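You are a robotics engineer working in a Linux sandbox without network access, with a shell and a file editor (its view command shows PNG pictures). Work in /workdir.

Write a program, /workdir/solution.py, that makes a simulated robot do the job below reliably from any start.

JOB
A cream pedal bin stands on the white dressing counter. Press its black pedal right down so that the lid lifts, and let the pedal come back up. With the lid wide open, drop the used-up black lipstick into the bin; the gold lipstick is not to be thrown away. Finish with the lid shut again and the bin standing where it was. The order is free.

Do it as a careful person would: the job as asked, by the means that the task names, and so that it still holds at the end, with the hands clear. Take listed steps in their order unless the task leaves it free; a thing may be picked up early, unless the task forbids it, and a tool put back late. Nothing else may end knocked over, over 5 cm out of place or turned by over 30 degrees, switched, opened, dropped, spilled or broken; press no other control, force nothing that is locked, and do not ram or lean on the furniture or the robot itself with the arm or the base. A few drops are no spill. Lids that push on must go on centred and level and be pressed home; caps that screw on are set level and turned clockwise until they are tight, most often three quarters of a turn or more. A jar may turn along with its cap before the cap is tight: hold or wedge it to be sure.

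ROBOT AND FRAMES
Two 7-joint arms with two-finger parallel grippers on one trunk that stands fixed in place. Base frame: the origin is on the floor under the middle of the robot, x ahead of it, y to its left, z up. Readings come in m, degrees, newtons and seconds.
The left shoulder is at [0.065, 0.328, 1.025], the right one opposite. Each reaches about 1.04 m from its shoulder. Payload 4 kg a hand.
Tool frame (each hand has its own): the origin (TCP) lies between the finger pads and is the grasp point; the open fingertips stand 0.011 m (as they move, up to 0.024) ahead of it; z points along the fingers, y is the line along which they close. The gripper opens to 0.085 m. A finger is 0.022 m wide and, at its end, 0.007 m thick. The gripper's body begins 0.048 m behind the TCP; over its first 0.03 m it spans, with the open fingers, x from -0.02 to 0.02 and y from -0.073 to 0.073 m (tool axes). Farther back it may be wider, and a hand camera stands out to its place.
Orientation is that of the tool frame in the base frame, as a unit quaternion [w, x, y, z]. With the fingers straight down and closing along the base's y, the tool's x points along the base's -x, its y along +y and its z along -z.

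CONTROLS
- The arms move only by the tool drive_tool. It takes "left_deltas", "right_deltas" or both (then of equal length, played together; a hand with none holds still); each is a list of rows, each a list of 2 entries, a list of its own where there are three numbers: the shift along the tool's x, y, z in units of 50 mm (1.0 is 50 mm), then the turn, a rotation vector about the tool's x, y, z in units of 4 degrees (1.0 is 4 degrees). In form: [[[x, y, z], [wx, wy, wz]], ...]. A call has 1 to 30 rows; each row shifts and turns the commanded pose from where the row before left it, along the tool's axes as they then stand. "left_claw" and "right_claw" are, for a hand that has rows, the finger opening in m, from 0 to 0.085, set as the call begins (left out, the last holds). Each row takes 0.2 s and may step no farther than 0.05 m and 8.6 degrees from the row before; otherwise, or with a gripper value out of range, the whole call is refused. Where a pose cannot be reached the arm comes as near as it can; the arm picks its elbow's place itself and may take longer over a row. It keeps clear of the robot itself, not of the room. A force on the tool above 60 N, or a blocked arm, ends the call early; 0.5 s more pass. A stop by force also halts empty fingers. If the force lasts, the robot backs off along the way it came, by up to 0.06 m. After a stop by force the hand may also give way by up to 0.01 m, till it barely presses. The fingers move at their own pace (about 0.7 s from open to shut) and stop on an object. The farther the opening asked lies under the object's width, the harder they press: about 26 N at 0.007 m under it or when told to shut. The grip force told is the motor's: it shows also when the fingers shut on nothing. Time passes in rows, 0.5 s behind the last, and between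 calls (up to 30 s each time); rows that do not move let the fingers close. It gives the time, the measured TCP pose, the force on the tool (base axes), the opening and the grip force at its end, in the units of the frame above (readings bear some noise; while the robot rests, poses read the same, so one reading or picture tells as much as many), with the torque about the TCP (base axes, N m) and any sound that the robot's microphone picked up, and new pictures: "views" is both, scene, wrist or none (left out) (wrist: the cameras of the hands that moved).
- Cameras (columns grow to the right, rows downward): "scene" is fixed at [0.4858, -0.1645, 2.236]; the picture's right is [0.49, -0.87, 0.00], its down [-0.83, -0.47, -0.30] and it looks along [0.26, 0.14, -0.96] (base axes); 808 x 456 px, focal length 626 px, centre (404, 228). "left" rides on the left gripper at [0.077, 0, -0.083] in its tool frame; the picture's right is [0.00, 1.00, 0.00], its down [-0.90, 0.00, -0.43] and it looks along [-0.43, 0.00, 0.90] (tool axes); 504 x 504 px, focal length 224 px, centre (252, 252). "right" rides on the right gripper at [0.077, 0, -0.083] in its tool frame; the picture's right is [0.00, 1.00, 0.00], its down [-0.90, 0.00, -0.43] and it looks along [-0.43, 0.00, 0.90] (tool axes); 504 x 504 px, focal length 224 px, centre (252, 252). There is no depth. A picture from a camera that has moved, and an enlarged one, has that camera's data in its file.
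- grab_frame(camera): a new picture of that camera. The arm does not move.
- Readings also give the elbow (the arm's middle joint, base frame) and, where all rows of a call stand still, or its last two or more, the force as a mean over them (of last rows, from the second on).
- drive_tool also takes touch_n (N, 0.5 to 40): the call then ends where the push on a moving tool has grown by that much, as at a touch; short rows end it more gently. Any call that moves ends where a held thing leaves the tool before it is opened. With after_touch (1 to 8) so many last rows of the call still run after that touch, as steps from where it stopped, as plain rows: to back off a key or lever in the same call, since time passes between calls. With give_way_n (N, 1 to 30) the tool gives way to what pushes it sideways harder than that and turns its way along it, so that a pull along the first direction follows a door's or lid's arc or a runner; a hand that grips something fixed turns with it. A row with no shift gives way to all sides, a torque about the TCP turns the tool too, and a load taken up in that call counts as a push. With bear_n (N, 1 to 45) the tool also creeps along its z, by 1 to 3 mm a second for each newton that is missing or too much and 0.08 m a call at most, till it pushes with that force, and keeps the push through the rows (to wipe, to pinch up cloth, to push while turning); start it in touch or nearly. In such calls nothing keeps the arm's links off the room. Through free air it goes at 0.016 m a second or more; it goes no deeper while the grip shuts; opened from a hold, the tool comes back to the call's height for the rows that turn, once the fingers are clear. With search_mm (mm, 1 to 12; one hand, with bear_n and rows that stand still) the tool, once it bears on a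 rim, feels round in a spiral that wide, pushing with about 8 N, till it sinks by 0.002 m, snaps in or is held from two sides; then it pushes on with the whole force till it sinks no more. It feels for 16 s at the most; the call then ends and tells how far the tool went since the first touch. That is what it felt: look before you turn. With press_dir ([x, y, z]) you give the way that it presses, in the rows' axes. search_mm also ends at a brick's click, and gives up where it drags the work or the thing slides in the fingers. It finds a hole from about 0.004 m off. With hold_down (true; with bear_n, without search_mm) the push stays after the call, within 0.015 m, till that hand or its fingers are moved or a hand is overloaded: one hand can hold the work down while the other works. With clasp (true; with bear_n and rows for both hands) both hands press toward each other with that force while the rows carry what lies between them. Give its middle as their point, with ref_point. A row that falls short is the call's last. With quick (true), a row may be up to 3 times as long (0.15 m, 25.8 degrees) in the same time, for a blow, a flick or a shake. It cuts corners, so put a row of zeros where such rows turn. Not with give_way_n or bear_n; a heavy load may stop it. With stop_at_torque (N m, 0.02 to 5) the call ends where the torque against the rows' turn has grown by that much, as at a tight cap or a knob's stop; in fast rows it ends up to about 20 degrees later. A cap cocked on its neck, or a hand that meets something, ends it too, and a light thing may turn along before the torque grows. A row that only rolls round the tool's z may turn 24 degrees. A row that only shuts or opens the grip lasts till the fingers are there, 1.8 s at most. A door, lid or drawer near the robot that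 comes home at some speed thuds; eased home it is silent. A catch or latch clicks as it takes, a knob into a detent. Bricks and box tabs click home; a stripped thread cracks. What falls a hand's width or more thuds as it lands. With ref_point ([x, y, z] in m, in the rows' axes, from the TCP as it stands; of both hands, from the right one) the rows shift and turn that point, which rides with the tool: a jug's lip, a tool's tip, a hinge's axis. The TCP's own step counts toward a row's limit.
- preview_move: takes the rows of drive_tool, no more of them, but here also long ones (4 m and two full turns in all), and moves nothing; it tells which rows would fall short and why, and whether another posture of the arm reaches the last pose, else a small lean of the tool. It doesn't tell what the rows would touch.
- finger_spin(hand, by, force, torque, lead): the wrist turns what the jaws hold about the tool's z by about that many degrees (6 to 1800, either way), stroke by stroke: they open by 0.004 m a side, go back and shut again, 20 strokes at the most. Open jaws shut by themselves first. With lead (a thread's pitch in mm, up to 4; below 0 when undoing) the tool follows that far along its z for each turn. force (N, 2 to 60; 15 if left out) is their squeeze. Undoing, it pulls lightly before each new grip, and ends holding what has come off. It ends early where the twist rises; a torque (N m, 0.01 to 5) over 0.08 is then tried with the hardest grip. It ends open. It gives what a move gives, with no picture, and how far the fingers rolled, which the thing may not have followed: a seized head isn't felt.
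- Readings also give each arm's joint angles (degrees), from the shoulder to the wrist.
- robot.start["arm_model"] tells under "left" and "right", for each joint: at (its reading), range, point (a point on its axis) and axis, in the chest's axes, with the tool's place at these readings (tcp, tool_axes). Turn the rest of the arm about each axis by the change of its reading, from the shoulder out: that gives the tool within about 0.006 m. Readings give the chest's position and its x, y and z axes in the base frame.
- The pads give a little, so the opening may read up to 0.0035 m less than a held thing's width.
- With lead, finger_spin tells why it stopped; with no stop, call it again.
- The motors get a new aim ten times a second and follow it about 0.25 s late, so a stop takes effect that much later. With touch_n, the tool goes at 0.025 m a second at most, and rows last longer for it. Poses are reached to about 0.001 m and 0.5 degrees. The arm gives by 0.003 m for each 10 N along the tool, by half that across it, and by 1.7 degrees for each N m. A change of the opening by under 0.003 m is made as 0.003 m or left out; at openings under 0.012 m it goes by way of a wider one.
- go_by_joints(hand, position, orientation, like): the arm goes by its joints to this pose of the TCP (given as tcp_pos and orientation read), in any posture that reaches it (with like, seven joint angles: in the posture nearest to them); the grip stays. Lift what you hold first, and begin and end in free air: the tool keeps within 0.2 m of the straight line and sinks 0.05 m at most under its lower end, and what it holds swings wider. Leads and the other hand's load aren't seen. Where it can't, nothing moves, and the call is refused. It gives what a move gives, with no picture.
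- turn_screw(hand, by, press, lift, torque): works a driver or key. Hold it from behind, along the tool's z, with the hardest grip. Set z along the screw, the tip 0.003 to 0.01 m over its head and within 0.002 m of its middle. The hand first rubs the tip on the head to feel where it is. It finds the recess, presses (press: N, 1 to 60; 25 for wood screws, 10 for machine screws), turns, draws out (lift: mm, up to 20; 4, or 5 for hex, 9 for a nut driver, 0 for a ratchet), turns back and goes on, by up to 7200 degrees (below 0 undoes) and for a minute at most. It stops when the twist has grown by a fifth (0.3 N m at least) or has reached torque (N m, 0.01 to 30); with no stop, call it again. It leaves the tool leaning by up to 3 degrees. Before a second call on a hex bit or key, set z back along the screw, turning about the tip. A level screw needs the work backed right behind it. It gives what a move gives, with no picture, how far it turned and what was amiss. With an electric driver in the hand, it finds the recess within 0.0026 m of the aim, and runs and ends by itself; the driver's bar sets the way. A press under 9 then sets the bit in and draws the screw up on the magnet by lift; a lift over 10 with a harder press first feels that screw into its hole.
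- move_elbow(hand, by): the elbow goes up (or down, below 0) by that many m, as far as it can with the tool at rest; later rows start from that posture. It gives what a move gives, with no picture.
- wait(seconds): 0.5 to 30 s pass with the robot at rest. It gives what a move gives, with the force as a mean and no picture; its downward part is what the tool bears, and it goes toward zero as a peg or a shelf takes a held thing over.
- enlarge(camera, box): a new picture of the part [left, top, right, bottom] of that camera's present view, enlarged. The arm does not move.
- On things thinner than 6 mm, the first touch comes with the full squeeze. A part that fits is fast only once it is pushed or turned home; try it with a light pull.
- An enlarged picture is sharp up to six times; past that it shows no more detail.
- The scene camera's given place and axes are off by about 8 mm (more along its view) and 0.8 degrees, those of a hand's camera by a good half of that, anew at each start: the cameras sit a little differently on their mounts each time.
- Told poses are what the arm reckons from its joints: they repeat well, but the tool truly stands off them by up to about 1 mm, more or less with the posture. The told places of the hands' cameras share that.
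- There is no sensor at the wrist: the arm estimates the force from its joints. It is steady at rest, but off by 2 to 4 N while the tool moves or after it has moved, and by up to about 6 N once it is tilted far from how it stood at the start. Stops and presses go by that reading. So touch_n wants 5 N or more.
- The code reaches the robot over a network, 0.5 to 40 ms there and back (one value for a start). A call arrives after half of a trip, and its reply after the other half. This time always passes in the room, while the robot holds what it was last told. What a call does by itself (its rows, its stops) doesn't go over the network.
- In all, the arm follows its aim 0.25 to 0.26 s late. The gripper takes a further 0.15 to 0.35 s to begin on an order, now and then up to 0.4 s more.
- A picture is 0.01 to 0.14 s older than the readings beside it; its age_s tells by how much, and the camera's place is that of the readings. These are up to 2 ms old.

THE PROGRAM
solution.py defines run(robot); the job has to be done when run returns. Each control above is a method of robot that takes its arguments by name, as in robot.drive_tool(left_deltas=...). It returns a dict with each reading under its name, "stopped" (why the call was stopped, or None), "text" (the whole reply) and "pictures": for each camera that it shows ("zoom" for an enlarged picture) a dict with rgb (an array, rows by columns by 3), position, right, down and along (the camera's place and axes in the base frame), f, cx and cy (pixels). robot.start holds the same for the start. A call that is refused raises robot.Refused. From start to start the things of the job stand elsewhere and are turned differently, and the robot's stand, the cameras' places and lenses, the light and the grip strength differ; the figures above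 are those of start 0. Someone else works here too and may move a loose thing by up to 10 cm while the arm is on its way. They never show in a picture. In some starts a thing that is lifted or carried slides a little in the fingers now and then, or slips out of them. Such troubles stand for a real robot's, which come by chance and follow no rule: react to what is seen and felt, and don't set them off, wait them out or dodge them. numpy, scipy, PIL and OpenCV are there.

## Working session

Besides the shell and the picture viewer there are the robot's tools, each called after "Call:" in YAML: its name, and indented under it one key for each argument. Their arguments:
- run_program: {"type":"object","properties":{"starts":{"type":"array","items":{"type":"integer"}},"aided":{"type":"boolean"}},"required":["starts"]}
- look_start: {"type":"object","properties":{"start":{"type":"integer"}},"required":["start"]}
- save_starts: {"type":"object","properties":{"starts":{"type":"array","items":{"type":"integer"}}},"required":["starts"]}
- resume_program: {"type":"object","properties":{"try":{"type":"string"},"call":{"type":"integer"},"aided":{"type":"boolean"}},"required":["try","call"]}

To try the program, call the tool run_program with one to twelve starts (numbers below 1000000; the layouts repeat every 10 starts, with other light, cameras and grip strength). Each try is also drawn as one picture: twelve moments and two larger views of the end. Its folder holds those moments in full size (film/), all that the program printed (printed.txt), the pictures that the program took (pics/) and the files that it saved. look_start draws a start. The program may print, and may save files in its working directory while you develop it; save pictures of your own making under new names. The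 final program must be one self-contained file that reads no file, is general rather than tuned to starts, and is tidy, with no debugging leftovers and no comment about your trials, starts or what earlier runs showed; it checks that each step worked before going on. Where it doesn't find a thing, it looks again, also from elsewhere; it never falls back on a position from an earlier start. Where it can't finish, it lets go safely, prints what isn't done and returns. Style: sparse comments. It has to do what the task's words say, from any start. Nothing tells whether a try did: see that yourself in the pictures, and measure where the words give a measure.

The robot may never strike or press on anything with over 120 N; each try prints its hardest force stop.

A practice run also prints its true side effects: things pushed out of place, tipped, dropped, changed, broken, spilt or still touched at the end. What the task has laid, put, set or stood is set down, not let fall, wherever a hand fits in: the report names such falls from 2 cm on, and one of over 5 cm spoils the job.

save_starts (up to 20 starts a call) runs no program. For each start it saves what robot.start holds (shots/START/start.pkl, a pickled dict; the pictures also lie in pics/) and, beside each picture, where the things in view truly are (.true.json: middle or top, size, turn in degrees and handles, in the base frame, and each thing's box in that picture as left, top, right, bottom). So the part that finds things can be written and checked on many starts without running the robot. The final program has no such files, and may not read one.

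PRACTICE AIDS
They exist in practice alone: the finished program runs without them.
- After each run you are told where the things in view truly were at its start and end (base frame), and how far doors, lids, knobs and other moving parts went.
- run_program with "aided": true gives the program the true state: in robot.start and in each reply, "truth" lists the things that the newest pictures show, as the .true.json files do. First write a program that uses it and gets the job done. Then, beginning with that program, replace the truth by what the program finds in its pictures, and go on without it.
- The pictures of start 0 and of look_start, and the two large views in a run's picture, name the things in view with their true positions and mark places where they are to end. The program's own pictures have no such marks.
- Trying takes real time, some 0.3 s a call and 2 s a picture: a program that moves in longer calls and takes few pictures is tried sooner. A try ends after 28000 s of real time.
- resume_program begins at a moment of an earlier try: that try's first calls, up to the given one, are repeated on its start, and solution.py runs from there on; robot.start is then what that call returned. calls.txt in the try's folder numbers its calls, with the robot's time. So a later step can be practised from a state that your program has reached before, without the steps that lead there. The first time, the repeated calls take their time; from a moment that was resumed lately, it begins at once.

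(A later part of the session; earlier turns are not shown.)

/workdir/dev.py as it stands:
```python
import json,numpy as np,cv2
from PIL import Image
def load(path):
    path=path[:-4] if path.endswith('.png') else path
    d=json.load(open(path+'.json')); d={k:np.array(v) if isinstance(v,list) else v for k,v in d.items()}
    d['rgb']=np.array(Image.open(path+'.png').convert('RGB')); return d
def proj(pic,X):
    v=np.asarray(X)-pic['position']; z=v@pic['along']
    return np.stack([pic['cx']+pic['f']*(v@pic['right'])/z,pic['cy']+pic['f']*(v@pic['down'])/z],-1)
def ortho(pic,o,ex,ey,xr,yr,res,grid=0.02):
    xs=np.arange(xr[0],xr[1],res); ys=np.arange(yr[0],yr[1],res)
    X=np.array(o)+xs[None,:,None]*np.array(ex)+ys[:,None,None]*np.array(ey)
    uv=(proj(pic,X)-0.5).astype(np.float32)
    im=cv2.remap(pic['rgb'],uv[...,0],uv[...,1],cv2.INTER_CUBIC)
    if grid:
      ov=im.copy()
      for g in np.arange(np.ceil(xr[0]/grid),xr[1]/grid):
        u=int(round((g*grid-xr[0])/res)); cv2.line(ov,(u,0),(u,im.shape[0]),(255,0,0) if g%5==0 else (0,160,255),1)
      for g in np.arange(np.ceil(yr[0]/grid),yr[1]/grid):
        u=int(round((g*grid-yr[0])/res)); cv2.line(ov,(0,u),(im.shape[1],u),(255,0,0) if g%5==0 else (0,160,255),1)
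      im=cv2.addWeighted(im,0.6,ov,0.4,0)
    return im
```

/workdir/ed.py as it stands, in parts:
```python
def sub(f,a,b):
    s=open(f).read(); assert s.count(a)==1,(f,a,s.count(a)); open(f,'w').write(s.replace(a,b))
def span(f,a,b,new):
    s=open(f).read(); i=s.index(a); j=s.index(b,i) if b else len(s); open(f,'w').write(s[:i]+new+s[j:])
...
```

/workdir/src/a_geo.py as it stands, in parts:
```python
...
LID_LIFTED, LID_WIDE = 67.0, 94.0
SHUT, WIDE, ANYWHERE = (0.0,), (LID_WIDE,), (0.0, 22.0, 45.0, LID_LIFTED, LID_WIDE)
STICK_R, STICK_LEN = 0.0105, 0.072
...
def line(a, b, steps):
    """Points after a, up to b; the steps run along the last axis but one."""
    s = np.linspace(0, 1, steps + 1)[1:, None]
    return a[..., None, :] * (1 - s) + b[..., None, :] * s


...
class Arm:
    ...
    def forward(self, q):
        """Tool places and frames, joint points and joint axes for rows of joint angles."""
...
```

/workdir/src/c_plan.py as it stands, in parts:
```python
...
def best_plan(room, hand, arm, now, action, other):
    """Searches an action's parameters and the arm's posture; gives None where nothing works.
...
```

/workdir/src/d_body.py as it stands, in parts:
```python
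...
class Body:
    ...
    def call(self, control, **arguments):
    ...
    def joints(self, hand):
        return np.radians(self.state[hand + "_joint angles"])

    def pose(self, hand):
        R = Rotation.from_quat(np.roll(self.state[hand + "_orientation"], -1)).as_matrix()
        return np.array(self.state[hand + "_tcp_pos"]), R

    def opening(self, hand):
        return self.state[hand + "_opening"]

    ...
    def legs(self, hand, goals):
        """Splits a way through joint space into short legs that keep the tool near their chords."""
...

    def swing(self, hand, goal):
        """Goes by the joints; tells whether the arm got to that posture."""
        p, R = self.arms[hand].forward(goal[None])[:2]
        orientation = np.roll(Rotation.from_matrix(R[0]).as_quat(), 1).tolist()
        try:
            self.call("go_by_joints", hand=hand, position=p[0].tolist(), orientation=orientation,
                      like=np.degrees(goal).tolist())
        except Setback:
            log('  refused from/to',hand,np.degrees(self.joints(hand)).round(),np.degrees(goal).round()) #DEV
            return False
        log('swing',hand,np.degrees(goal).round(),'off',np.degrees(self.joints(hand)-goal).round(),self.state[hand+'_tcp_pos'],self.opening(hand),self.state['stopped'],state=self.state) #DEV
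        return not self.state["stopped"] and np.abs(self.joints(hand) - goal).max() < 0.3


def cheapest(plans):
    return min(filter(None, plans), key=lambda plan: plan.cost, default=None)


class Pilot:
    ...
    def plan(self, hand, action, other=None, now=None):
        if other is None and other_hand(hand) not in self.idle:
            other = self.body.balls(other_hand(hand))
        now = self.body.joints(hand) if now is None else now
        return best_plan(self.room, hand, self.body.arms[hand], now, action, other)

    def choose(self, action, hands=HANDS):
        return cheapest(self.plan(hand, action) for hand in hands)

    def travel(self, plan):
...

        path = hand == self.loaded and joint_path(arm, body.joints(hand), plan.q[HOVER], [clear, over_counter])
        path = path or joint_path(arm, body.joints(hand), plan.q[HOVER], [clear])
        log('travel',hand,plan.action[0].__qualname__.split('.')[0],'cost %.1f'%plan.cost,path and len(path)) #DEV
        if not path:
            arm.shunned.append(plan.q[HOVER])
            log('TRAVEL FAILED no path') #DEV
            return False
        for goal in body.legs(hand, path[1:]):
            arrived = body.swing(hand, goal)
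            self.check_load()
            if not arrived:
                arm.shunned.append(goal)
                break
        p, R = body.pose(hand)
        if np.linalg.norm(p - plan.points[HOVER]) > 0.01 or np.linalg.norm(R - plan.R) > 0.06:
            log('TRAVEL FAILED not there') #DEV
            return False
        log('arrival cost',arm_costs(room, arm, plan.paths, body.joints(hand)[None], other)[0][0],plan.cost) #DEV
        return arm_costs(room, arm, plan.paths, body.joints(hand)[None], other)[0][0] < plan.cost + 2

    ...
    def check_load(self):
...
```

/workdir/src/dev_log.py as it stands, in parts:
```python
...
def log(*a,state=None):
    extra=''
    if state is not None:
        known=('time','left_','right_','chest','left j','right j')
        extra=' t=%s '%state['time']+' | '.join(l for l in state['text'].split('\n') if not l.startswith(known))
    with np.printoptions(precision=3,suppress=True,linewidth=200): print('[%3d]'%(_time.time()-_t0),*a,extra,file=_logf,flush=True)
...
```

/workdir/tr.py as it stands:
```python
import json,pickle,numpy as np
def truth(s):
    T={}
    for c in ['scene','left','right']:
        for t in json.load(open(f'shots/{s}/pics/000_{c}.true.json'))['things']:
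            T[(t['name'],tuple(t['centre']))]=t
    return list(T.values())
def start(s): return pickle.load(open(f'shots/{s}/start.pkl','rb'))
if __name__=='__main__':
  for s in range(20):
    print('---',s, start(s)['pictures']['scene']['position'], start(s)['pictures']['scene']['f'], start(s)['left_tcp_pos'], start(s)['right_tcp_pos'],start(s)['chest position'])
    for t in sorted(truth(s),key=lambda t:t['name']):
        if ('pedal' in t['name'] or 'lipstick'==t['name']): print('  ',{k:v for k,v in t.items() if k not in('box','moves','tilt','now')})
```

```bash
cd /workdir && cat src/b_see.py; cat build.sh ed.py brief.sh f_slip.py f_many.py; ls runs | tail -30
```

```text
def circle(count):
    return np.linspace(0, 2 * np.pi, count, endpoint=False)


def grid(centre, reach, step, z=0.0):
    xs, ys = (np.arange(-half, half + step / 2, step) for half in np.broadcast_to(reach, 2))
    return np.stack(np.meshgrid(xs + centre[0], ys + centre[1], z), -1).reshape(-1, 3)


def silhouette_normals(X, tangent, light, eye):
    across = unit(np.cross(tangent, eye - X))
    return across * np.sign(np.sum(across * light, -1, keepdims=True))


class View:
    """A picture with its camera; hidden parts of it read as nan."""

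    def __init__(self, picture, offset=0.0):
        self.eye = np.array(picture["position"]) + offset
        self.axes = np.array([picture[name] for name in ("right", "down", "along")], float)
        self.f = f = picture["f"]
        self.matrix = np.array([[f, 0, picture["cx"] - 0.5], [0, f, picture["cy"] - 0.5], [0, 0, 1]]) @ self.axes
        self.rgb = np.asarray(picture["rgb"], np.float32)
        self.blank = np.zeros(self.rgb.shape[:2], np.float32)
        self.levels = {}

    def without(self, solids):
        """The same view with convex solids hidden, each given by points of its surface."""
        hidden = np.zeros(self.blank.shape, np.uint8)
        for points in solids:
            points = points[(points - self.eye) @ self.axes[2] > 0.002]
            if len(points) > 2:
                outline = np.clip(self.project(points), -20000, 20000).round().astype(np.int32)
                cv2.fillConvexPoly(hidden, cv2.convexHull(outline), 1)
        view = copy.copy(self)
        view.blank, view.levels = np.where(hidden, np.nan, self.blank).astype(np.float32), {}
        return view

    def project(self, X):
        local = (X - self.eye) @ self.matrix.T
        return np.where(local[..., 2:] > 1e-3, local[..., :2] / np.maximum(local[..., 2:], 1e-3), -1e4)

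    def sample(self, image, X):
        uv = self.project(X).astype(np.float32)
        flat = np.resize(uv, (uv.size // 2048 + 1, 1024, 2))
        values = cv2.remap(image, flat, None, cv2.INTER_LINEAR, borderValue=(np.nan,) * 3)
        return values.reshape(-1, *image.shape[2:])[:uv.size // 2].reshape(uv.shape[:-1] + image.shape[2:])

    def level(self, X, blur=0.6):
        """The strongest colour channel, which is low for black alone."""
        if blur not in self.levels:
            self.levels[blur] = cv2.GaussianBlur(self.rgb.max(2), (0, 0), blur) + self.blank
        return self.sample(self.levels[blur], X)

    def contrast(self, X, across, pixels):
        """How much lighter it is on the side of X that across points to."""
        step = across * pixels * ((X - self.eye) @ self.axes[2])[..., None] / self.f
        light, dark = self.level(X + step, 0.5 * pixels), self.level(X - step, 0.5 * pixels)
        return (light - dark) / (light + dark + 10)


def ball_solids(centres, radii):
    shell = np.array([heading(a) * np.cos(b) + UP * np.sin(b) for a in circle(12) for b in np.linspace(-1.3, 1.3, 5)])
    return centres[:, None] + 1.1 * radii[:, None, None] * shell


def bin_solids(pedal_bin, lid):
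    c, s = (BIN_R + 0.005) * heading(circle(40)).T[:2]
    pedal = [pedal_bin.point(front, side, z) for front in (0.11, 0.18) for side in (-0.05, 0.05) for z in (0.82, 0.848)]
    tab = [pedal_bin.lid_point(lid, along, side, 0.002) for along in (0.24, 0.275) for side in (-0.042, 0.042)]
    cover = [pedal_bin.lid_point(lid, BIN_R + k * c, k * s, above) for k, above in ((1, 0.0), (0.7, DOME))]
    return [np.vstack([pedal_bin.point(c, s, z) for z in (TOP, RIM)]), np.array(pedal), np.vstack(cover + tab)]


def mount_error(view, p, R, opening):
    """How far the hand's camera sits off its told place, in the tool frame, as its open pads show."""
    w, rows = opening / 2, []
    for way in (-1, 1):
        rows += [[(0.011, way * (w + y), 0.009), (0, 1, 0), (0, 0, 1)] for y in (0.001, 0.003, 0.005)]
        rows += [[(x, way * w, 0.009), (1, 0, 0), (0, -way, 0)] for x in np.linspace(-0.006, 0.008, 4)]
        rows += [[(-0.011, way * w, z), (0, 0, 1), (0, -way, 0)] for z in np.linspace(-0.02, 0.004, 6)]
        rows += [[(0.011, way * (w + 0.007), z), (0, 0, 1), (0, way, 0)] for z in (0.003, 0.005, 0.007)]
    X, tangent, light = np.moveaxis(np.array(rows) @ R.T, 1, 0)
    across = silhouette_normals(X + p, tangent, light, view.eye)
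    error = np.zeros(3)
    for spread, pixels in ((0.004, 4), (0.002, 2), (0.0007, 1.2), (0.0003, 1.2)):
        errors = error + rng.normal(0, spread, (1500, 3))
        scores = np.minimum(view.contrast(X + p - errors[:, None] @ R.T, across, pixels), 0.3).mean(1)
        error = errors[np.argmax(scores)]
    return error * (scores.max() > 0.12)


def ring_edges(radius, z, way):
    """Rows of point, tangent and the way to the light side for a round edge of the bin, in its own frame."""
    out = heading(circle(36))
    return np.stack([out * radius + UP * z, np.cross(UP, out), way * (out - UP)], 1)


def plate_edges(root, tip, half, z):
    """The same for a dark plate that stands out at the bin's front."""
    rows = [[(tip, side, z), (0, 1, 0), (1, 0, 0)] for side in np.linspace(0.008 - half, half - 0.008, 7)]
    return np.array(rows + [[(front, way * half, z), (1, 0, 0), (0, way, 0)]
                            for front in np.linspace(root, tip - 0.008, 4) for way in (-1, 1)])


RING_EDGES = np.vstack([ring_edges(0.124, 0.802, 1), ring_edges(0.121, 0.82, -1),
                        ring_edges(0.122, 1.136, 1), ring_edges(0.124, 1.148, -1)])
PEDAL_EDGES = plate_edges(0.135, 0.176, 0.046, 0.84)
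FRONT_EDGES = np.vstack([PEDAL_EDGES, plate_edges(0.127, 0.144, 0.037, 1.151)])
BIN_EDGES = np.vstack([RING_EDGES, FRONT_EDGES])


def behind_bin(X, eye, centre):
    """Whether the bin's body stands between the points and the eye."""
    ray, start = eye - X, X[..., :2] - centre[..., :2]
    last = np.clip((RIM + 0.006 - X[..., 2]) / np.maximum(ray[..., 2], 1e-6), 0, 1)
    share = np.clip(-np.sum(start * ray[..., :2], -1) / np.sum(ray[..., :2] ** 2, -1), 0, last)
    return np.linalg.norm(start + share[..., None] * ray[..., :2], axis=-1) < 0.1205


def edge_contrasts(views, edges, poses, pixels):
    """Contrast at each edge in each view, for rows of x, y and yaw of the bin."""
    front = heading(poses[:, 2])
    frames = np.stack([front, np.cross(UP, front), np.broadcast_to(UP, front.shape)], 1)
    centres = (poses * (1, 1, 0))[:, None]
    X, tangent, light = (edges[:, k] @ frames for k in range(3))
    X += centres
    return np.hstack([np.where(behind_bin(X, view.eye, centres), np.nan,
                               view.contrast(X, silhouette_normals(X, tangent, light, view.eye), pixels))
                      for view in views])


def share_shown(views, pedal_bin, edges):
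    found = edge_contrasts(views, edges, pedal_bin.pose[None], 1.5)[0]
    return np.sum(found > 0.04) / (np.sum(np.isfinite(found)) + 10)


def fit_bin(views, centre, reach):
    """The shut bin that best fits the views within reach of centre."""
    def best(poses, edges, pixels, cap):
        parts = np.array_split(poses, 1 + len(poses) // 1000)
        scores = [np.nansum(np.clip(edge_contrasts(views, edges, part, pixels), -cap, cap), 1) for part in parts]
        return poses[np.argmax(np.concatenate(scores))]

    pose = best(grid(centre, reach, 0.006), RING_EDGES, 2.5, 0.1)
    pose = best(grid(pose, 0.009, 0.0015), RING_EDGES, 1.2, 0.3)
    pose = best(pose + np.outer(circle(240), UP), FRONT_EDGES, 2.5, 0.4)
    for spread in (0.003, 0.0015, 0.0007):
        pose = best(np.vstack([pose, pose + rng.normal(0, spread, (150, 3)) * (1, 1, 7)]), BIN_EDGES, 1.2, 1)
    return Bin(*pose)


def dark_mouth(view, pedal_bin):
    """Share of the bin's mouth that shows black, or None where too little of it is seen."""
    spots = grid(pedal_bin.centre, 0.1, 0.01, RIM)
    levels = view.level(spots[apart(spots, pedal_bin.centre) < 0.1])
    seen = levels[np.isfinite(levels)]
    return np.mean(seen < 0.42 * np.percentile(view.rgb.max(2), 80)) if len(seen) > 0.3 * len(levels) else None


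def find_lid(view):
    """Middle of the smooth, light disc of the lid's size in a view from above, and how clearly it shows."""
    spots = grid((0.7, 0.0), (0.45, 0.85), 0.005, RIM)
    spots = spots[np.hypot(spots[:, 0], spots[:, 1]) < 1.2]
    out = heading(circle(48))
    rim = np.array([view.contrast(spots + BIN_R * way, -way, 2.5) for way in out])
    inside = np.array([view.contrast(spots + r * way, -way, 2.5) for way in out[::4] for r in (0.04, 0.07, 0.1)])
    score = np.nansum(np.clip(rim / 0.06, -1, 1), 0) / 48 - np.nansum(np.minimum(np.abs(inside) / 0.15, 1), 0) / 36
    return spots[np.argmax(score)], score.max()


def find_counter(views, centre):
    """Inward direction and offset of the long edge between counter and floor in front of the bin."""
    inward = heading(np.radians(np.arange(-75, 75.1, 0.5)))[:, None, None]
    before = np.arange(0.06, 0.4, 0.003)[:, None, None]
    X = centre + UP * TOP - before * inward + np.linspace(-0.9, 0.9, 90)[:, None] * np.cross(UP, inward)
    score = 0
    for view in views:
        white = np.log(cv2.GaussianBlur(view.rgb.min(2), (0, 0), 1) + 10) + view.blank
        a, b, c, d = (view.sample(white, X + inward * off) for off in (0.025, 0.005, -0.005, -0.025))
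        step = np.clip((np.minimum(a, b) - np.maximum(c, d)) / 0.15, 0, 1)
        score = score + np.nansum(step * ~behind_bin(X, view.eye, centre), -1)
    i, j = np.unravel_index(np.argmax(score), score.shape)
    return inward[i, 0, 0], inward[i, 0, 0] @ centre - before[j, 0, 0]


def stick_outline(views, whites, poses, lying, pixels):
    """For rows of x, y and yaw of the lipstick: the contrasts round its outline, and the brightness within."""
    centres = (poses * (1, 1, 0) + Stick(0, 0, 0.0, lying).centre)[:, None]
    axis = heading(poses[:, 2:]) if lying else np.broadcast_to(UP, centres.shape)
    around = np.radians([0] * 4 + [180] * 4 + [45, 90, 135, -45, -90, -135])[:, None]
    along = np.array([-0.7, -0.25, 0.25, 0.7] * 2 + [0.97] * 3 + [-0.97] * 3)[:, None] * STICK_LEN / 2
    edges, cores = [], []
    for view, white in zip(views, whites):
        ray = unit(view.eye - centres)
        across = unit(np.cross(axis, ray))
        ahead = np.cross(ray, across)
        flat = unit(ahead - axis * np.sum(ahead * axis, -1, keepdims=True))
        rim = along * axis + 0.92 * STICK_R * (np.cos(around) * across + np.sin(around) * flat)
        edges.append(view.contrast(centres + rim, np.cos(around) * across + np.sin(around) * ahead, pixels))
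        cores.append(view.level(centres + 0.8 * along * axis) / white)
    return np.hstack(edges), np.hstack(cores)


def find_sticks(views, room, centre, reach, lying, earlier=None):
    """Black cylinders of the lipstick's size with their scores (1 at best), but for any that an earlier view shows."""
    def on_counter(spots):
        return spots[(room.over(spots) > 0) & (room.over(spots) < DEPTH)]

    def white(view):
        return np.nanpercentile(np.append(view.level(on_counter(grid(centre, max(reach, 0.25), 0.01, TOP))), 170), 60)

    def scores(poses, pixels):
        edge, core = stick_outline(views, whites, poses, lying, pixels)
        votes = np.clip(np.minimum(edge - 0.1, 0.6 - core) / 0.12, -1, 1)
        return np.nansum(votes, 1) / np.maximum(np.isfinite(votes).sum(1), 0.7 * votes.shape[1])

    views = [view.without(bin_solids(room.bin, room.lids[-1])) for view in views]
    whites = [white(view) for view in views]
    spots = on_counter(grid(centre, reach, 0.003, Stick(0, 0, 0.0, lying).centre[2]))
    levels = np.array([view.level(spots) for view in views]) / np.array(whites)[:, None]
    dark = (levels < 0.55).any(0) & ~(levels > 0.75).any(0)
    if earlier:
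        dark &= ~(earlier.level(spots) < 0.55 * white(earlier))
    poses = spots[dark] * (1, 1, 0)
    if lying:
        poses = (poses[:, None] + np.outer(circle(12) / 2, UP)).reshape(-1, 3)
    found, rough = [], scores(poses, 2.0) if len(poses) else []
    while len(poses) and len(found) < 5:
        pose = poses[np.argmax(rough)]
        for spread, pixels in ((0.002, 2.5), (0.001, 1.5), (0.0004, 1.5)):
            near = np.vstack([pose, pose + rng.normal(0, spread, (100, 3)) * (1, 1, 50)])
            pose = near[np.argmax(np.nansum(stick_outline(views, whites, near, lying, pixels)[0], 1))]
        stick = Stick(*pose, lying)
        spine = stick.centre + np.linspace(-0.025, 0.025, 6)[:, None] * stick.axis
        red, _, blue = np.nansum([view.sample(view.rgb + view.blank[..., None], spine) for view in views], (0, 1))
        found.append((scores(pose[None], 1.5)[0] if blue > 0.5 * red else 0.0, stick))
        log('   cand',lying,pose.round(3),'%.2f b/r %.2f'%(found[-1][0],blue/max(red,1))) if found[-1][0]>0.35 or blue<=0.5*red else 0 #DEV
        rest = (apart(poses, pose) > 0.04) & (rough < rough.max())
        poses, rough = poses[rest], rough[rest]
    return found


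def raised_points(views, room):
    """Points of things that stand on the counter, from matching neighbouring views height by height."""
    logs = [100 * np.log(view.rgb + 20) for view in views]
    details = [cv2.GaussianBlur(image, (0, 0), 0.7) - cv2.GaussianBlur(image, (0, 0), 3) + view.blank[..., None]
               for view, image in zip(views, logs)]
    found = []
    for view, detail in zip(views, details):
        height, to_ray = view.eye[2] - TOP, np.linalg.inv(view.matrix)
        drops = 1 / np.linspace(1 / (height + 0.03), 1 / max(height - 0.28, 0.15), 64)
        costs = np.zeros((len(drops),) + view.blank.shape, np.float32)
        for other, image in zip(views, details):
            for cost, drop in zip(costs, drops if other is not view else ()):
                H = other.matrix @ (drop * np.eye(3) - np.outer(view.eye - other.eye, UP)) @ to_ray
                seen = cv2.warpPerspective(image, H, cost.shape[::-1], flags=cv2.INTER_LINEAR | cv2.WARP_INVERSE_MAP,
                                           borderValue=(np.nan,) * 3)
                cost += cv2.blur(np.fmin(cv2.transform(np.abs(seen - detail), np.ones((1, 3))), 90), (5, 5))
        rows, columns = np.nonzero(np.abs(detail).sum(2) > 4)
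        costs = costs[:, rows, columns]
        best = costs.argmin(0)
        rival = np.where(np.abs(np.arange(len(drops))[:, None] - best) > 4, costs, np.inf).min(0)
        rays = np.stack([columns, rows, np.ones_like(rows)], 1) @ to_ray.T
        rays *= (drops[best] / np.maximum(-rays[:, 2], 1e-3))[:, None]
        sure = (costs.min(0) < 0.62 * rival - 2.5) & (best < len(drops) - 1) & (np.linalg.norm(rays, axis=1) < 0.75)
        found.append(view.eye + rays[sure])
    X = np.vstack([X[cKDTree(np.vstack(found[:k] + found[k + 1:])).query_ball_point(X, 0.007, return_length=True) >= 8]
                   for k, X in enumerate(found)])
    return X[(X[:, 2] > TOP + 0.015) & (room.over(X) > 0) & (room.over(X) < DEPTH) & (room.bin.body_distance(X) > 0.015)
             & (room.bin.pedal_distance(X) > 0.014) & (room.bin.lid_distance(X, room.lids[-1]) > 0.03)]
#!/bin/bash
# build.sh dev | final
cd /workdir
if [ "$1" = final ]; then cat src/a_geo.py src/b_see.py src/c_plan.py src/d_body.py src/e_job.py | grep -v '#DEV' > solution.py
else cat src/a_geo.py src/dev_log.py src/b_see.py src/c_plan.py src/d_body.py src/e_job.py $2 > solution.py; fi
python -m py_compile solution.py && wc -l solution.py
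def sub(f,a,b):
    s=open(f).read(); assert s.count(a)==1,(f,a,s.count(a)); open(f,'w').write(s.replace(a,b))
def span(f,a,b,new):
    s=open(f).read(); i=s.index(a); j=s.index(b,i) if b else len(s); open(f,'w').write(s[:i]+new+s[j:])
A,B,C,D,J=['src/%s.py'%n for n in ('a_geo','b_see','c_plan','d_body','e_job')]
#!/bin/bash
for d in "$@"; do echo == $d; grep -E 'FAILED|SETBACK|FAULT|REFUSED|^[A-Za-z]|STICK|aim|darks|dark mouth|check bin|\] bin|\] lid|travel .*(pressing|grasping|pushing|dropping)|force|touch|left the' $(ls $d/log.txt $d/*/log.txt 2>/dev/null | head -1) | sed 's/np.float64//g; s/\([0-9]\.[0-9][0-9][0-9]\)[0-9]*/\1/g' | cut -c1-170; done


_pick=Job.pick
def pick(self,plan):
    _pick(self,plan)
    if not getattr(self,'_done',0):
        self._done=1
        log('FAULT slip')
        self.body.grip(plan.hand,0.03); self.body.grip(plan.hand,0.0)
        self.pilot.check_load()
Job.pick=pick


_seen=set()
def once(k):
    if k in _seen: return False
    _seen.add(k); log('FAULT',k); return True
_fl=find_lid
_n=[0]
def find_lid(v):
    _n[0]+=1
    c,s=_fl(v); return c,(0 if _n[0]<=2 else s)
_pl=pushing_lid
def pushing_lid(room,start,end):
    return _pl(room,start,74 if end>start and once('short push') else end)
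_find=Job.find_lipstick
def find_lipstick(self):
    _find(self)
    if once('moved'):
        r=self.room; away=unit((r.stick.centre-r.bin.centre)*(1,1,0))
        r.stick.centre=r.stick.centre+0.05*away+0.05*r.inward
        self.hints=[(0.9,r.stick.centre)]
Job.find_lipstick=find_lipstick
_rel=Job.release
def release(self,drop):
    if once('lid shut'):
        self.room.lids=SHUT; raise Setback('fake lid shut')
    _rel(self,drop)
Job.release=release
006_start9
007_start5
009_start4
010_start4
011_start40
011_start42
011_start43
011_start49
012_start51
012_start54
012_start55
012_start56
012_start57
012_start58
013_start0
013_start1
013_start2
013_start4
014_start0
014_start1
014_start2
014_start4
015_start3
015_start5
015_start7
015_start9
016_start51
017_start51
018_start51
019_start51
```

```bash
cd /workdir && ls; ls runs/012_start51; cat runs/012_start51/printed.txt | tail -30; python - <<'E'
import json
d=json.load(open('shots/0/pics/000_scene.true.json')) if __import__('os').path.exists('shots/0/pics/000_scene.true.json') else None
print(json.dumps(d)[:5000])
E
```

```text
__pycache__
base.py
brief.sh
build.sh
dev.py
ed.py
exp.py
exp_press.py
f_many.py
f_slip.py
keep_dev.py
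kin.py
layouts.py
lib.py
log.txt
mont.py
o1
o2
out
pics
runs
shots
solution.py
src
src_old
src_v1
start0
stub_solution.py
t10.py
t11.py
t12.py
t13.py
t14.py
t15.py
t16.py
t17.py
t18.py
t19.py
t2.py
t20.py
t21.py
t22.py
t23.py
t3.py
t4.py
t5.py
t6.py
t7.py
t8.py
t9.py
tr.py
vis.py
x_ref.py
calls.txt
film
film.png
pics
printed.txt
solution.py
[486]    plan pushing_lid left cost 5.3 bias 2.5 awk 0.0 gap 0.026 tilt 102 
[487]    plan pushing_lid right cost 6.7 bias 2.1 awk 0.0 gap 0.018 tilt 96 
[497] grip left 0.0 0.0  t=152.2 
[500] travel left pushing_lid cost 5.3 3 
[506] swing left [ -5.  44. -54.  33.   1.  64.  11.] off [ 0. -0.  1. -0. -1.  0.  0.] awk 0.0 0.0 None  t=155.6 
[512] swing left [-19.  46. -51.  28. -28.  64.  10.] off [ 0. -0.  0. -0. -0.  0. -0.] awk 0.0 0.0 None  t=157.8 
[512] REFUSED left [-19.  46. -50.  28. -28.  64.  10.] [-17.  70. -53.  36. -60.  50.  13.] 
[512] TRAVEL FAILED 
[514]    plan pushing_lid left cost 5.0 bias 1.8 awk 0.0 gap 0.019 tilt 97 
[514] travel left pushing_lid cost 5.0 3 
[523] swing left [-34.  33.  -5.  39. -33.  69.  26.] off [-0.  0. -1. -0.  1. -0. -0.] awk 0.0 0.0 None  t=162.1 
[530] swing left [-22.  42. -10.  47. -66.  62.  24.] off [-0. -0. -0.  0.  0. -0. -0.] awk 0.4 0.0 None  t=164.4 
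[530] REFUSED left [-22.  42. -11.  48. -65.  61.  24.] [-10.  51. -15.  56. -99.  54.  23.] 
[530] TRAVEL FAILED 
[531]    plan pushing_lid left cost 4.8 bias 2.3 awk 0.0 gap 0.024 tilt 92 
[531] travel left pushing_lid cost 4.8 3 
[541] swing left [-18.  32.  33.  49. -63.  79.  14.] off [-0. -0. -1.  0.  1. -0. -0.] awk 0.0 0.0 None  t=168.5 
[547] swing left [ -5.  42.  36.  47. -92.  75.   6.] off [-1. -1. -4.  1.  3. -2.  1.] awk 0.0 0.0 None  t=170.6 
[554] swing left [   9.   52.   40.   46. -122.   70.   -2.] off [-0.  0. -0. -0.  0. -0. -0.] awk 0.0 0.0 None  t=172.9 
[558] shift left [ 0.031 -0.08  -0.025] [0.9098, 0.048, 1.2684] [-1.4, -0.1, -1.3] [-0.86, -0.59, 0.48] 0.0 None  t=174.5 
[568] shift left [-0.055 -0.001  0.009] [0.8542, 0.0489, 1.2777] [0.4, 2.6, -1.6] [-0.56, -0.64, 0.15] 0.0 None  t=177.2 
[579] shift left [-0.043 -0.002  0.004] [0.8114, 0.0445, 1.2824] [-1.1, -0.2, -0.5] [-0.73, -0.55, 0.29] 0.0 None  t=179.5 
[584] wait  t=181.0 heard: thud
[588] shift left [ 0.098  0.004 -0.014] [0.9094, 0.0491, 1.2675] [-2.4, 0.6, -0.2] [-0.77, -0.48, 0.5] 0.0 None  t=182.5 
[592] shift left [-0.031  0.08   0.026] [0.8777, 0.1279, 1.2939] [-1.0, -0.2, -1.4] [-0.97, -0.66, 0.6] 0.0 None  t=184.1 
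[592]    plan resting left cost 0.7 bias 0.0 awk 0.0 gap 0.190 tilt 27 
[592] travel left resting cost 0.7 2 
[602] swing left [  1.  31.  45.  67. -78.  81.  -4.] off [-2. -0. -3. -0.  2. -1. -0.] awk 0.0 0.0 None  t=187.4 
[611] swing left [ -8.  12.  51.  89. -34.  92.  -6.] off [ 1.  0.  1.  0. -0.  0.  0.] awk 0.0 0.0 None  t=190.4 
[612] dark mouth 0.0 
{"time_s": 0.0, "things": [{"name": "pedal", "centre": [0.689, 0.047, 0.839], "handles": [[0.687, 0.049, 0.844]], "moves": "turns", "axis": [-0.7, -0.71, 0.0], "pivot": [0.864, -0.124, 0.836], "now": -0.0, "shut_open": [0.0, 6.0], "box": [352, 281, 383, 323]}, {"name": "pedal bin lid", "centre": [0.795, -0.057, 1.163], "handles": [[0.698, 0.038, 1.151]], "moves": "turns", "axis": [0.7, 0.71, 0.0], "pivot": [0.886, -0.145, 1.149], "now": -0.0, "shut_open": [0.0, 94.0], "box": [355, 177, 507, 312]}, {"name": "lipstick", "centre": [0.643, 0.134, 0.825], "size": [0.021, 0.021, 0.05], "yaw": 45.0, "tilt": 0, "foot_top_z": [0.8, 0.85]}, {"name": "pedal bin", "centre": [0.796, -0.058, 0.972], "size": [0.25, 0.25, 0.345], "yaw": -134.0, "tilt": 0, "foot_top_z": [0.8, 1.145], "box": [376, 205, 509, 339]}, {"name": "straightener arm", "centre": [0.387, 0.457, 0.846], "moves": "turns", "axis": [-0.71, 0.71, 0.0], "pivot": [0.443, 0.513, 0.831], "now": 11.0, "shut_open": [0.0, 11.0], "box": [127, 298, 149, 355]}, {"name": "lipstick cap", "centre": [0.544, 0.233, 0.85], "size": [0.021, 0.021, 0.044], "yaw": 45.0, "tilt": 0, "foot_top_z": [0.828, 0.872], "box": [255, 311, 269, 324]}, {"name": "hair straightener", "centre": [0.417, 0.488, 0.821], "size": [0.038, 0.25, 0.036], "yaw": -45.0, "tilt": 0, "foot_top_z": [0.803, 0.839], "box": [121, 262, 160, 372]}, {"name": "heat mat", "centre": [0.417, 0.488, 0.801], "size": [0.096, 0.276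, 0.003], "yaw": -45.0, "tilt": 0, "foot_top_z": [0.8, 0.803], "box": [113, 257, 175, 383]}, {"name": "lipstick", "centre": [0.544, 0.233, 0.825], "size": [0.021, 0.021, 0.05], "yaw": 45.0, "tilt": 0, "foot_top_z": [0.8, 0.85]}, {"name": "facial steamer switch", "centre": [0.654, 0.328, 0.873], "handles": [[0.653, 0.328, 0.877]], "moves": "turns", "axis": [0.71, -0.71, 0.0], "pivot": [0.653, 0.328, 0.872], "now": -0.0, "shut_open": [0.0, 14.0], "box": [245, 248, 254, 259]}, {"name": "hair straightener on button", "centre": [0.491, 0.562, 0.84], "handles": [[0.491, 0.562, 0.844]], "moves": "slides", "axis": [0.0, 0.0, -1.0], "now": -0.0, "shut_open": [0.0, 0.003], "box": [125, 267, 133, 275]}, {"name": "facial steamer", "centre": [0.686, 0.403, 0.931], "size": [0.118, 0.179, 0.263], "yaw": -45.0, "tilt": 0, "foot_top_z": [0.8, 1.063], "box": [193, 173, 269, 276]}, {"name": "lipstick cap", "centre": [0.643, 0.134, 0.85], "size": [0.021, 0.021, 0.044], "yaw": 45.0, "tilt": 0, "foot_top_z": [0.828, 0.872], "box": [317, 293, 329, 306]}]}
```

View /workdir/start0/pics/000_scene.png

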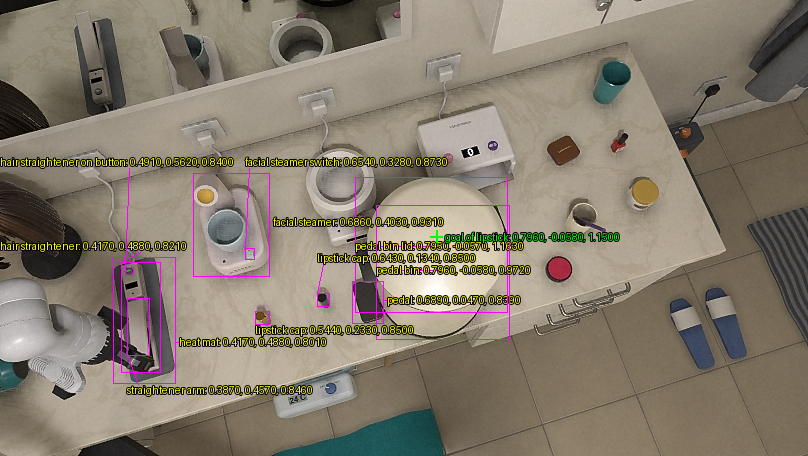

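```bash
cd /workdir && head -c 1500 runs/015_start9/calls.txt; echo; grep -h darks runs/01[2-5]*/log.txt runs/01[12]*/printed.txt 2>/dev/null| sed 's/np.float64//g; s/\([0-9]\.[0-9][0-9]\)[0-9]*/\1/g' | head -40; grep -h 'dark mouth' runs/01[2-5]*/log.txt runs/01[12]*/printed.txt | sed 's/\([0-9]\.[0-9][0-9]\)[0-9]*/\1/g' | awk '{printf "%s ", $NF}'; echo; grep -h 'check bin' runs/01[2-5]*/log.txt runs/01[12]*/printed.txt | cut -c1-90 | head -40; cat t19.py
```

```text
1 1.5 s drive_tool
2 2.8 s drive_tool
3 2.8 s grab_frame
4 5.3 s drive_tool
5 7.2 s drive_tool
6 7.2 s grab_frame
7 10.2 s drive_tool
8 12.3 s drive_tool
9 12.3 s grab_frame
10 12.3 s grab_frame
11 12.4 s grab_frame
12 26.8 s go_by_joints
13 28.9 s go_by_joints
14 31.3 s go_by_joints
15 31.3 s grab_frame
16 32.6 s drive_tool
17 32.6 s grab_frame
18 33.9 s drive_tool
19 34.0 s grab_frame
20 61.6 s go_by_joints
21 63.5 s go_by_joints
22 63.5 s grab_frame
23 71.2 s go_by_joints
24 71.2 s grab_frame
25 72.5 s drive_tool
26 72.5 s grab_frame
27 74.6 s drive_tool
28 74.6 s grab_frame
29 105.9 s go_by_joints
30 107.9 s go_by_joints
31 108.0 s grab_frame
32 115.2 s go_by_joints
33 115.2 s grab_frame
34 116.7 s drive_tool
35 116.7 s grab_frame
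36 118.0 s drive_tool
37 118.0 s grab_frame
38 146.8 s drive_tool
39 147.8 s wait
40 152.0 s go_by_joints
41 153.8 s go_by_joints
42 153.9 s grab_frame
43 153.9 s grab_frame
44 157.2 s drive_tool
45 161.9 s drive_tool
46 162.6 s drive_tool
47 163.3 s drive_tool
48 164.0 s drive_tool
49 164.7 s drive_tool
50 165.4 s drive_tool
51 166.1 s drive_tool
52 166.8 s drive_tool
53 170.7 s drive_tool
54 171.7 s wait
55 173.8 s go_by_joints
56 176.0 s go_by_joints
57 177.9 s go_by_joints
58 179.8 s go_by_joints
59 181.5 s drive_tool
60 184.1 s drive_tool
61 185.8 s drive_tool
62 187.3 s wait
63 189.2 s drive_tool
64 190.8 s drive_tool
65 193.5 s go_by_joints
66 196.2 s go_by_joints
67 198.0 s go_by_joints
68 202.3 s drive_tool
69 203.2 s drive_tool
70 206.
[713] darks [(0.97), (1.0)] 
[652] darks [(1.0), (1.0)] 
[799] darks [(1.0), None] 
[772] darks [(0.99), (0.99)] 
[980] darks [(1.0), (1.0)] 
[1274] darks [(1.0), (1.0)] 
[1030] darks [None, (1.0)] 
[957] darks [(0.99), None] 
[1211] darks [(0.99), None] 
[1466] darks [(1.0), (1.0)] 
[2330] darks [None, (0.98)] 
[403] darks [None, (1.0)] 
[407] darks [(1.0), (1.0)] 
[404] darks [(0.99), None] 
[521] darks [(0.99), None] 
[469] darks [(1.0), None] 
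[491] darks [(0.99), (1.0)] 
[568] darks [(1.0), None] 
[575] darks [(0.99), (1.0)] 
[482] darks [(1.0), (1.0)] 
[539] darks [None, None] 
1.0 0.0 1.0 0.0 1.0 0.0 0.99 0.0 1.0 0.0 1.0 0.0 1.0 0.0 0.99 0.0 0.0 1.0 1.0 0.0 0.0 1.0 0.04 0.05 0.05 0.05 0.05 0.0 0.99 0.99 0.0 0.0 0.99 0.98 0.0 1.0 0.0 1.0 0.0 1.0 0.0 0.99 0.0 1.0 0.0 1.0 0.0 1.0 0.0 1.0 0.0 1.0 0.0 1.0 0.0 
[147] check bin [ 0.001 -0.     0.006] -0.012898081703484832 
[150] check bin [0.001 0.002 0.016] 0.043689320388349606 
[131] check bin [0.    0.    0.002] 0.0 
[158] check bin [ 0.    -0.001 -0.008] 0.004950495049504955 
[144] check bin [ 0.    -0.001  0.002] -0.007962697274031538 
[152] check bin [-0.001  0.    -0.006] -0.018181818181818188 
[139] check bin [-0.001  0.     0.007] 0.018014772113132738 
[146] check bin [ 0.     0.    -0.016] -0.023523122159850307 
[224] check bin [ 0.001 -0.002  0.008] -0.03738317757009346 
[516] check bin [0.   0.   0.03] -0.0019512659432704416 
[199] check bin [-0.001 -0.002 -0.02 ] 0.039999999999999925 
[504] check bin [-0.001  0.001 -0.017] 0.07791149068322983 
[207] check bin [0.002 0.001 0.006] 0.017751479289940808 
[491] check bin [ 0.006  0.004 -0.013] 0.0023655074867092174 
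[454] check bin [-0.     0.    -0.013] -0.00591715976331364 
[781] check bin [-0.     0.001 -0.016] 0.015454229028889599 
[114] check bin [0.002 0.002 0.016] 0.0023077789035236274 
[105] check bin [ 0.001  0.001 -0.01 ] -0.03133025166923464 
[128] check bin [ 0.    -0.    -0.004] 0.005813953488372103 
[117] check bin [-0.001  0.002  0.009] 0.02906976744186046 
[134] check bin [ 0.004 -0.001  0.017] 0.05269855199648965 
[150] check bin [ 0.002  0.001 -0.068] 0.027841226333688684 
[169] check bin [0.002 0.002 0.005] 0.10365853658536583 
[193] check bin [ 0.001  0.    -0.012] 0.024946543121881715 
[149] check bin [ 0.001 -0.     0.002] 0.01764705882352946 
[151] check bin [ 0.     0.    -0.001] 0.0 
exec(open('vis.py').read())
S={(s,k):f for s,k,f in scans()}
for s in map(int,sys.argv[1:]):
    c,a,n,e,l=lay(s); room=Room(Bin(*c,a),n,e); body=Body(Rb(start(s)))
    room.set_clutter(raised_points([hand_view(x) for x in S[s,0]],room)); print('== layout',s,len(room.points))
    for h in HANDS:
        p=best_plan(room,h,body.arms[h],body.joints(h),pressing(room),None); o=other_hand(h)
        if p: best_plan(room,o,body.arms[o],body.joints(o),pushing_lid(room,LID_LIFTED,91),body.balls(h,p.q[END]))
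    room.lids=WIDE; room.stick=Stick(*l[:2],0.,False); X=raised_points([hand_view(x) for x in S[s,1]],Room(Bin(*c,a),n,e)); room.set_clutter(X[room.stick.distance(X)>0.018])
    for h in HANDS:
        P=lambda act: best_plan(room,h,body.arms[h],body.joints(h),act,None)
        P(looking(room,l)); P(grasping(room,0.07)); P(dropping(room)); P(pushing_lid(room,LID_WIDE,66))
```

```bash
cd /workdir && cp -r src src_v2 && python - <<'E'
from ed import *
sub(A,"SHUT, WIDE, ANYWHERE = (0.0,), (LID_WIDE,), (0.0, 22.0, 45.0, LID_LIFTED, LID_WIDE)",
"SHUT, WIDE, EITHER = (0.0,), (LID_WIDE,), (0.0, LID_WIDE)\nANYWHERE = (0.0, 22.0, 45.0, LID_LIFTED, LID_WIDE)")
span(D,"    def swing(self, hand, goal):","\n\ndef cheapest",'''    def swing(self, hand, goal, splits=2):
        """Goes by the joints, in halves where that is refused; tells whether the tool got there."""
        p, R = self.arms[hand].forward(goal[None])[:2]
        orientation = np.roll(Rotation.from_matrix(R[0]).as_quat(), 1).tolist()
        try:
            self.call("go_by_joints", hand=hand, position=p[0].tolist(), orientation=orientation,
                      like=np.degrees(goal).tolist())
        except Setback:
            log('  refused from/to',splits,hand,np.degrees(self.joints(hand)).round(),np.degrees(goal).round()) #DEV
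            return splits > 0 and all(self.swing(hand, q, splits - 1) for q in line(self.joints(hand), goal, 2))
        log('swing',hand,np.degrees(goal).round(),'off',np.degrees(self.joints(hand)-goal).round(),self.state[hand+'_tcp_pos'],'miss %.4f'%np.linalg.norm(self.pose(hand)[0] - p),self.opening(hand),self.state['stopped'],state=self.state) #DEV
        return not self.state["stopped"] and np.linalg.norm(self.pose(hand)[0] - p) < 0.008
''')
span(D,"        for goal in body.legs(hand, path[1:]):","        p, R = body.pose(hand)\n        if np.linalg",'''        for goal in body.legs(hand, path[1:]):
            before = body.joints(hand)
            arrived = body.swing(hand, goal)
            self.check_load()
            if not arrived and np.abs(body.joints(hand) - before).max() > 0.02:
                log('BACKING OFF') #DEV
                body.swing(hand, before)
                self.check_load()
            if np.abs(body.joints(hand) - goal).max() > 0.3 or not arrived:
                arm.shunned.append(goal)
                break
''')
span(D,"        return best_plan(self.room, hand","\n    def choose",'''        best = None
        for good_enough in (6, 9, 0):
            best = cheapest([best, best_plan(self.room, hand, self.body.arms[hand], now, action, other)])
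            if best and best.cost < good_enough:
                break
        return best
''')
E
grep -h ' plan ' runs/015_start9/log.txt | head -60
```

```text
[ 47]    plan looking left cost 12.9 bias 11.4 awk 0.0 gap 0.037 tilt 62 
[ 48]    plan looking right cost 1.3 bias 0.5 awk 0.0 gap 0.053 tilt 29 
[121]    plan pressing left cost 157.9 bias 4.2 awk 0.0 gap -0.080 tilt 69 
[135]    plan pressing right cost 5.2 bias 0.9 awk 0.0 gap 0.015 tilt 29 
[136]    plan pushing_lid left cost 113.8 bias 2.2 awk 0.0 gap -0.009 tilt 126 
[136]    plan resting right cost 0.5 bias 0.0 awk 0.0 gap 0.156 tilt 12 
[207]    plan looking left cost 13.3 bias 12.1 awk 0.0 gap 0.041 tilt 49 
[208]    plan looking right cost 0.8 bias 0.5 awk 0.0 gap 0.048 tilt 30 
[257]    plan pressing left cost 157.6 bias 4.2 awk 0.0 gap -0.081 tilt 69 
[265]    plan pressing right cost 4.8 bias 1.0 awk 0.0 gap 0.017 tilt 32 
[267]    plan pushing_lid left cost 111.6 bias 4.3 awk 0.0 gap 0.003 tilt 126 
[267]    plan resting right cost 0.5 bias 0.0 awk 0.0 gap 0.116 tilt 8 
[330]    plan looking left cost 13.3 bias 11.1 awk 0.0 gap 0.031 tilt 53 
[331]    plan looking right cost 0.8 bias 0.4 awk 0.0 gap 0.053 tilt 28 
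[377]    plan pressing left cost 158.2 bias 4.2 awk 0.0 gap -0.079 tilt 69 
[384]    plan pressing right cost 5.4 bias 0.8 awk 0.0 gap 0.016 tilt 29 
[385]    plan pushing_lid left cost 13.2 bias 7.2 awk 0.0 gap 0.012 tilt 126 
[486]    plan pushing_lid left cost 14.6 bias 8.0 awk 0.0 gap 0.011 tilt 86 
[577]    plan resting left cost 0.7 bias 0.0 awk 0.0 gap 0.065 tilt 69 
[630]    plan resting right cost 0.5 bias 0.0 awk 0.0 gap 0.141 tilt 0 
[648]    plan looking left cost 14.7 bias 13.8 awk 0.0 gap 0.065 tilt 46 
[649]    plan looking right cost 1.1 bias 0.7 awk 0.0 gap 0.050 tilt 30 
[693]    plan pressing left cost 156.9 bias 4.2 awk 0.0 gap -0.076 tilt 69 
[702]    plan pressing right cost 4.4 bias 1.4 awk 0.0 gap 0.020 tilt 33 
[704]    plan pushing_lid left cost 9.0 bias 5.4 awk 0.0 gap 0.019 tilt 88 
[830]    plan pushing_lid left cost 8.7 bias 4.6 awk 0.0 gap 0.016 tilt 90 
[916]    plan resting left cost 0.6 bias 0.0 awk 0.0 gap 0.099 tilt 69 
[954]    plan looking left cost 0.8 bias 0.0 awk 0.0 gap 0.053 tilt 38 
[955]    plan looking right cost 1.1 bias 0.2 awk 0.0 gap 0.061 tilt 45 
[955]    plan resting right cost 0.4 bias 0.0 awk 0.0 gap 0.171 tilt 12 
[1010]    plan grasping left cost 5.8 bias 1.2 awk 0.0 gap 0.012 tilt 72 
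[1015]    plan grasping left cost 5.7 bias 2.2 awk 0.0 gap 0.019 tilt 68 
[1016]    plan dropping left cost 5.3 bias 3.1 awk 0.0 gap 0.029 tilt 97 
[1021]    plan grasping right cost 6.1 bias 1.0 awk 0.0 gap 0.013 tilt 54 
[1026]    plan grasping right cost 6.1 bias 2.5 awk 0.0 gap 0.019 tilt 61 
[1027]    plan dropping right cost 0.6 bias -0.1 awk 0.0 gap 0.048 tilt 28 
[1027]    plan resting left cost 0.3 bias 0.0 awk 0.0 gap 0.190 tilt 30 
[1126]    plan grasping right cost 5.5 bias 2.3 awk 0.0 gap 0.019 tilt 58 
[1191]    plan looking left cost 0.6 bias 0.1 awk 0.0 gap 0.056 tilt 43 
[1192]    plan looking right cost 1.9 bias 1.3 awk 0.0 gap 0.041 tilt 56 
[1192]    plan resting right cost 0.7 bias 0.0 awk 0.0 gap 0.125 tilt 0 
[1194]    plan resting right cost 0.8 bias 0.0 awk 0.0 gap 0.126 tilt 2 
[1196]    plan resting right cost 0.8 bias 0.1 awk 0.0 gap 0.171 tilt 27 
[1290]    plan grasping left cost 3.9 bias 1.3 awk 0.0 gap 0.022 tilt 71 
[1294]    plan grasping left cost 4.0 bias 2.4 awk 0.0 gap 0.030 tilt 66 
[1295]    plan dropping left cost 5.0 bias 3.0 awk 0.0 gap 0.032 tilt 93 
[1299]    plan grasping right cost 9.4 bias 2.3 awk 0.7 gap 0.009 tilt 57 
[1302]    plan grasping right cost 8.2 bias 2.4 awk 0.0 gap 0.013 tilt 57 
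[1303]    plan dropping right cost 0.7 bias -0.1 awk 0.0 gap 0.045 tilt 28 
[1303]    plan resting left cost 0.4 bias 0.0 awk 0.0 gap 0.186 tilt 24 
[1532]    plan looking left cost 0.4 bias 0.0 awk 0.0 gap 0.052 tilt 38 
[1533]    plan looking right cost 0.5 bias 0.2 awk 0.0 gap 0.054 tilt 45 
[1533]    plan resting right cost 0.7 bias 0.0 awk 0.0 gap 0.124 tilt 10 
[1600]    plan grasping left cost 3.9 bias 1.4 awk 0.0 gap 0.025 tilt 69 
[1605]    plan grasping left cost 4.3 bias 2.5 awk 0.0 gap 0.029 tilt 64 
[1605]    plan dropping left cost 5.1 bias 2.8 awk 0.0 gap 0.034 tilt 97 
[1609]    plan grasping right cost 9.9 bias 3.3 awk 0.0 gap 0.008 tilt 60 
[1613]    plan grasping right cost 8.6 bias 2.5 awk 0.0 gap 0.009 tilt 60 
[1613]    plan dropping right cost 0.7 bias -0.2 awk 0.0 gap 0.043 tilt 27 
[1743]    plan dropping left cost 4.8 bias 2.9 awk 0.0 gap 0.034 tilt 97 
```

```bash
cd /workdir && cat vis.py; ls shots/9/pics; ls runs/011_start49 runs/011_start49/film
```

```text
import sys,glob,os,time,re
exec(open('src/a_geo.py').read()+open('src/dev_log.py').read()+open('src/b_see.py').read()+open('src/c_plan.py').read()+open('src/d_body.py').read())
from tr import start
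from layouts import lay
from dev import load
np.set_printoptions(precision=3,suppress=True,linewidth=200)
class Rb:
    def __init__(s,st): s.start=st
def scene_view(s):
    d=start(s); b=Body(Rb(d)); L=[b.balls(h) for h in HANDS]
    return View(d['pictures']['scene']).without(ball_solids(np.vstack([l[0] for l in L]),np.hstack([l[1] for l in L])+0.015))
def tool_of(p):
    ax=np.array([p['right'],p['down'],p['along']])
    cam=np.array([[0,1,0],[-0.9,0,-0.43],[-0.43,0,0.9]]); cam=unit(cam); R=ax.T@cam
    return p['position']-R@CAMERA,R
_m={}
def hand_view(path,opening=0.085):
    p=load(path); tcp,R=tool_of(p); hb=hand_balls(opening)[:12]
    first=re.sub(r'\d+_(left|right)',r'000_\1',path)
    if first not in _m:
        q=load(first); _m[first]=mount_error(View(q),*tool_of(q),0.0853)
    return View(p,R@_m[first]).without(ball_solids(tcp+hb[:,:3]@R.T,hb[:,3]+0.002))
def scans():
    for d in sorted(glob.glob('runs/005_*')+glob.glob('runs/006_*')):
        s=int(d.split('start')[1]); f=[x for x in sorted(glob.glob(d+'/pics/*.png')) if '000_' not in x]
        yield s,0,f[:3]
        yield s,1,f[3:6]
def shade(v,scale=1):
    return cv2.resize(np.where(np.isnan(v.blank)[...,None],v.rgb*0.6+[60,0,0],v.rgb).astype(np.uint8),None,fx=scale,fy=scale,interpolation=cv2.INTER_CUBIC)
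def dots(im,v,X,scale=1,col=(255,0,0),r=1):
    for u in v.project(X): cv2.circle(im,tuple(np.clip((u+0.5)*scale,-9999,9999).astype(int)),r,col,-1)
    return im
def wrap(a): return (a+np.pi)%(2*np.pi)-np.pi
000_left.json
000_left.png
000_left.true.json
000_right.json
000_right.png
000_right.true.json
000_scene.json
000_scene.png
000_scene.true.json
runs/011_start49:
calls.txt
film
film.png
pics
printed.txt
solution.py

runs/011_start49/film:
00_0s.png
01_15s.png
02_42s.png
03_58s.png
04_79s.png
05_99s.png
06_102s.png
07_137s.png
08_164s.png
09_190s.png
10_213s.png
11_225s.png
```

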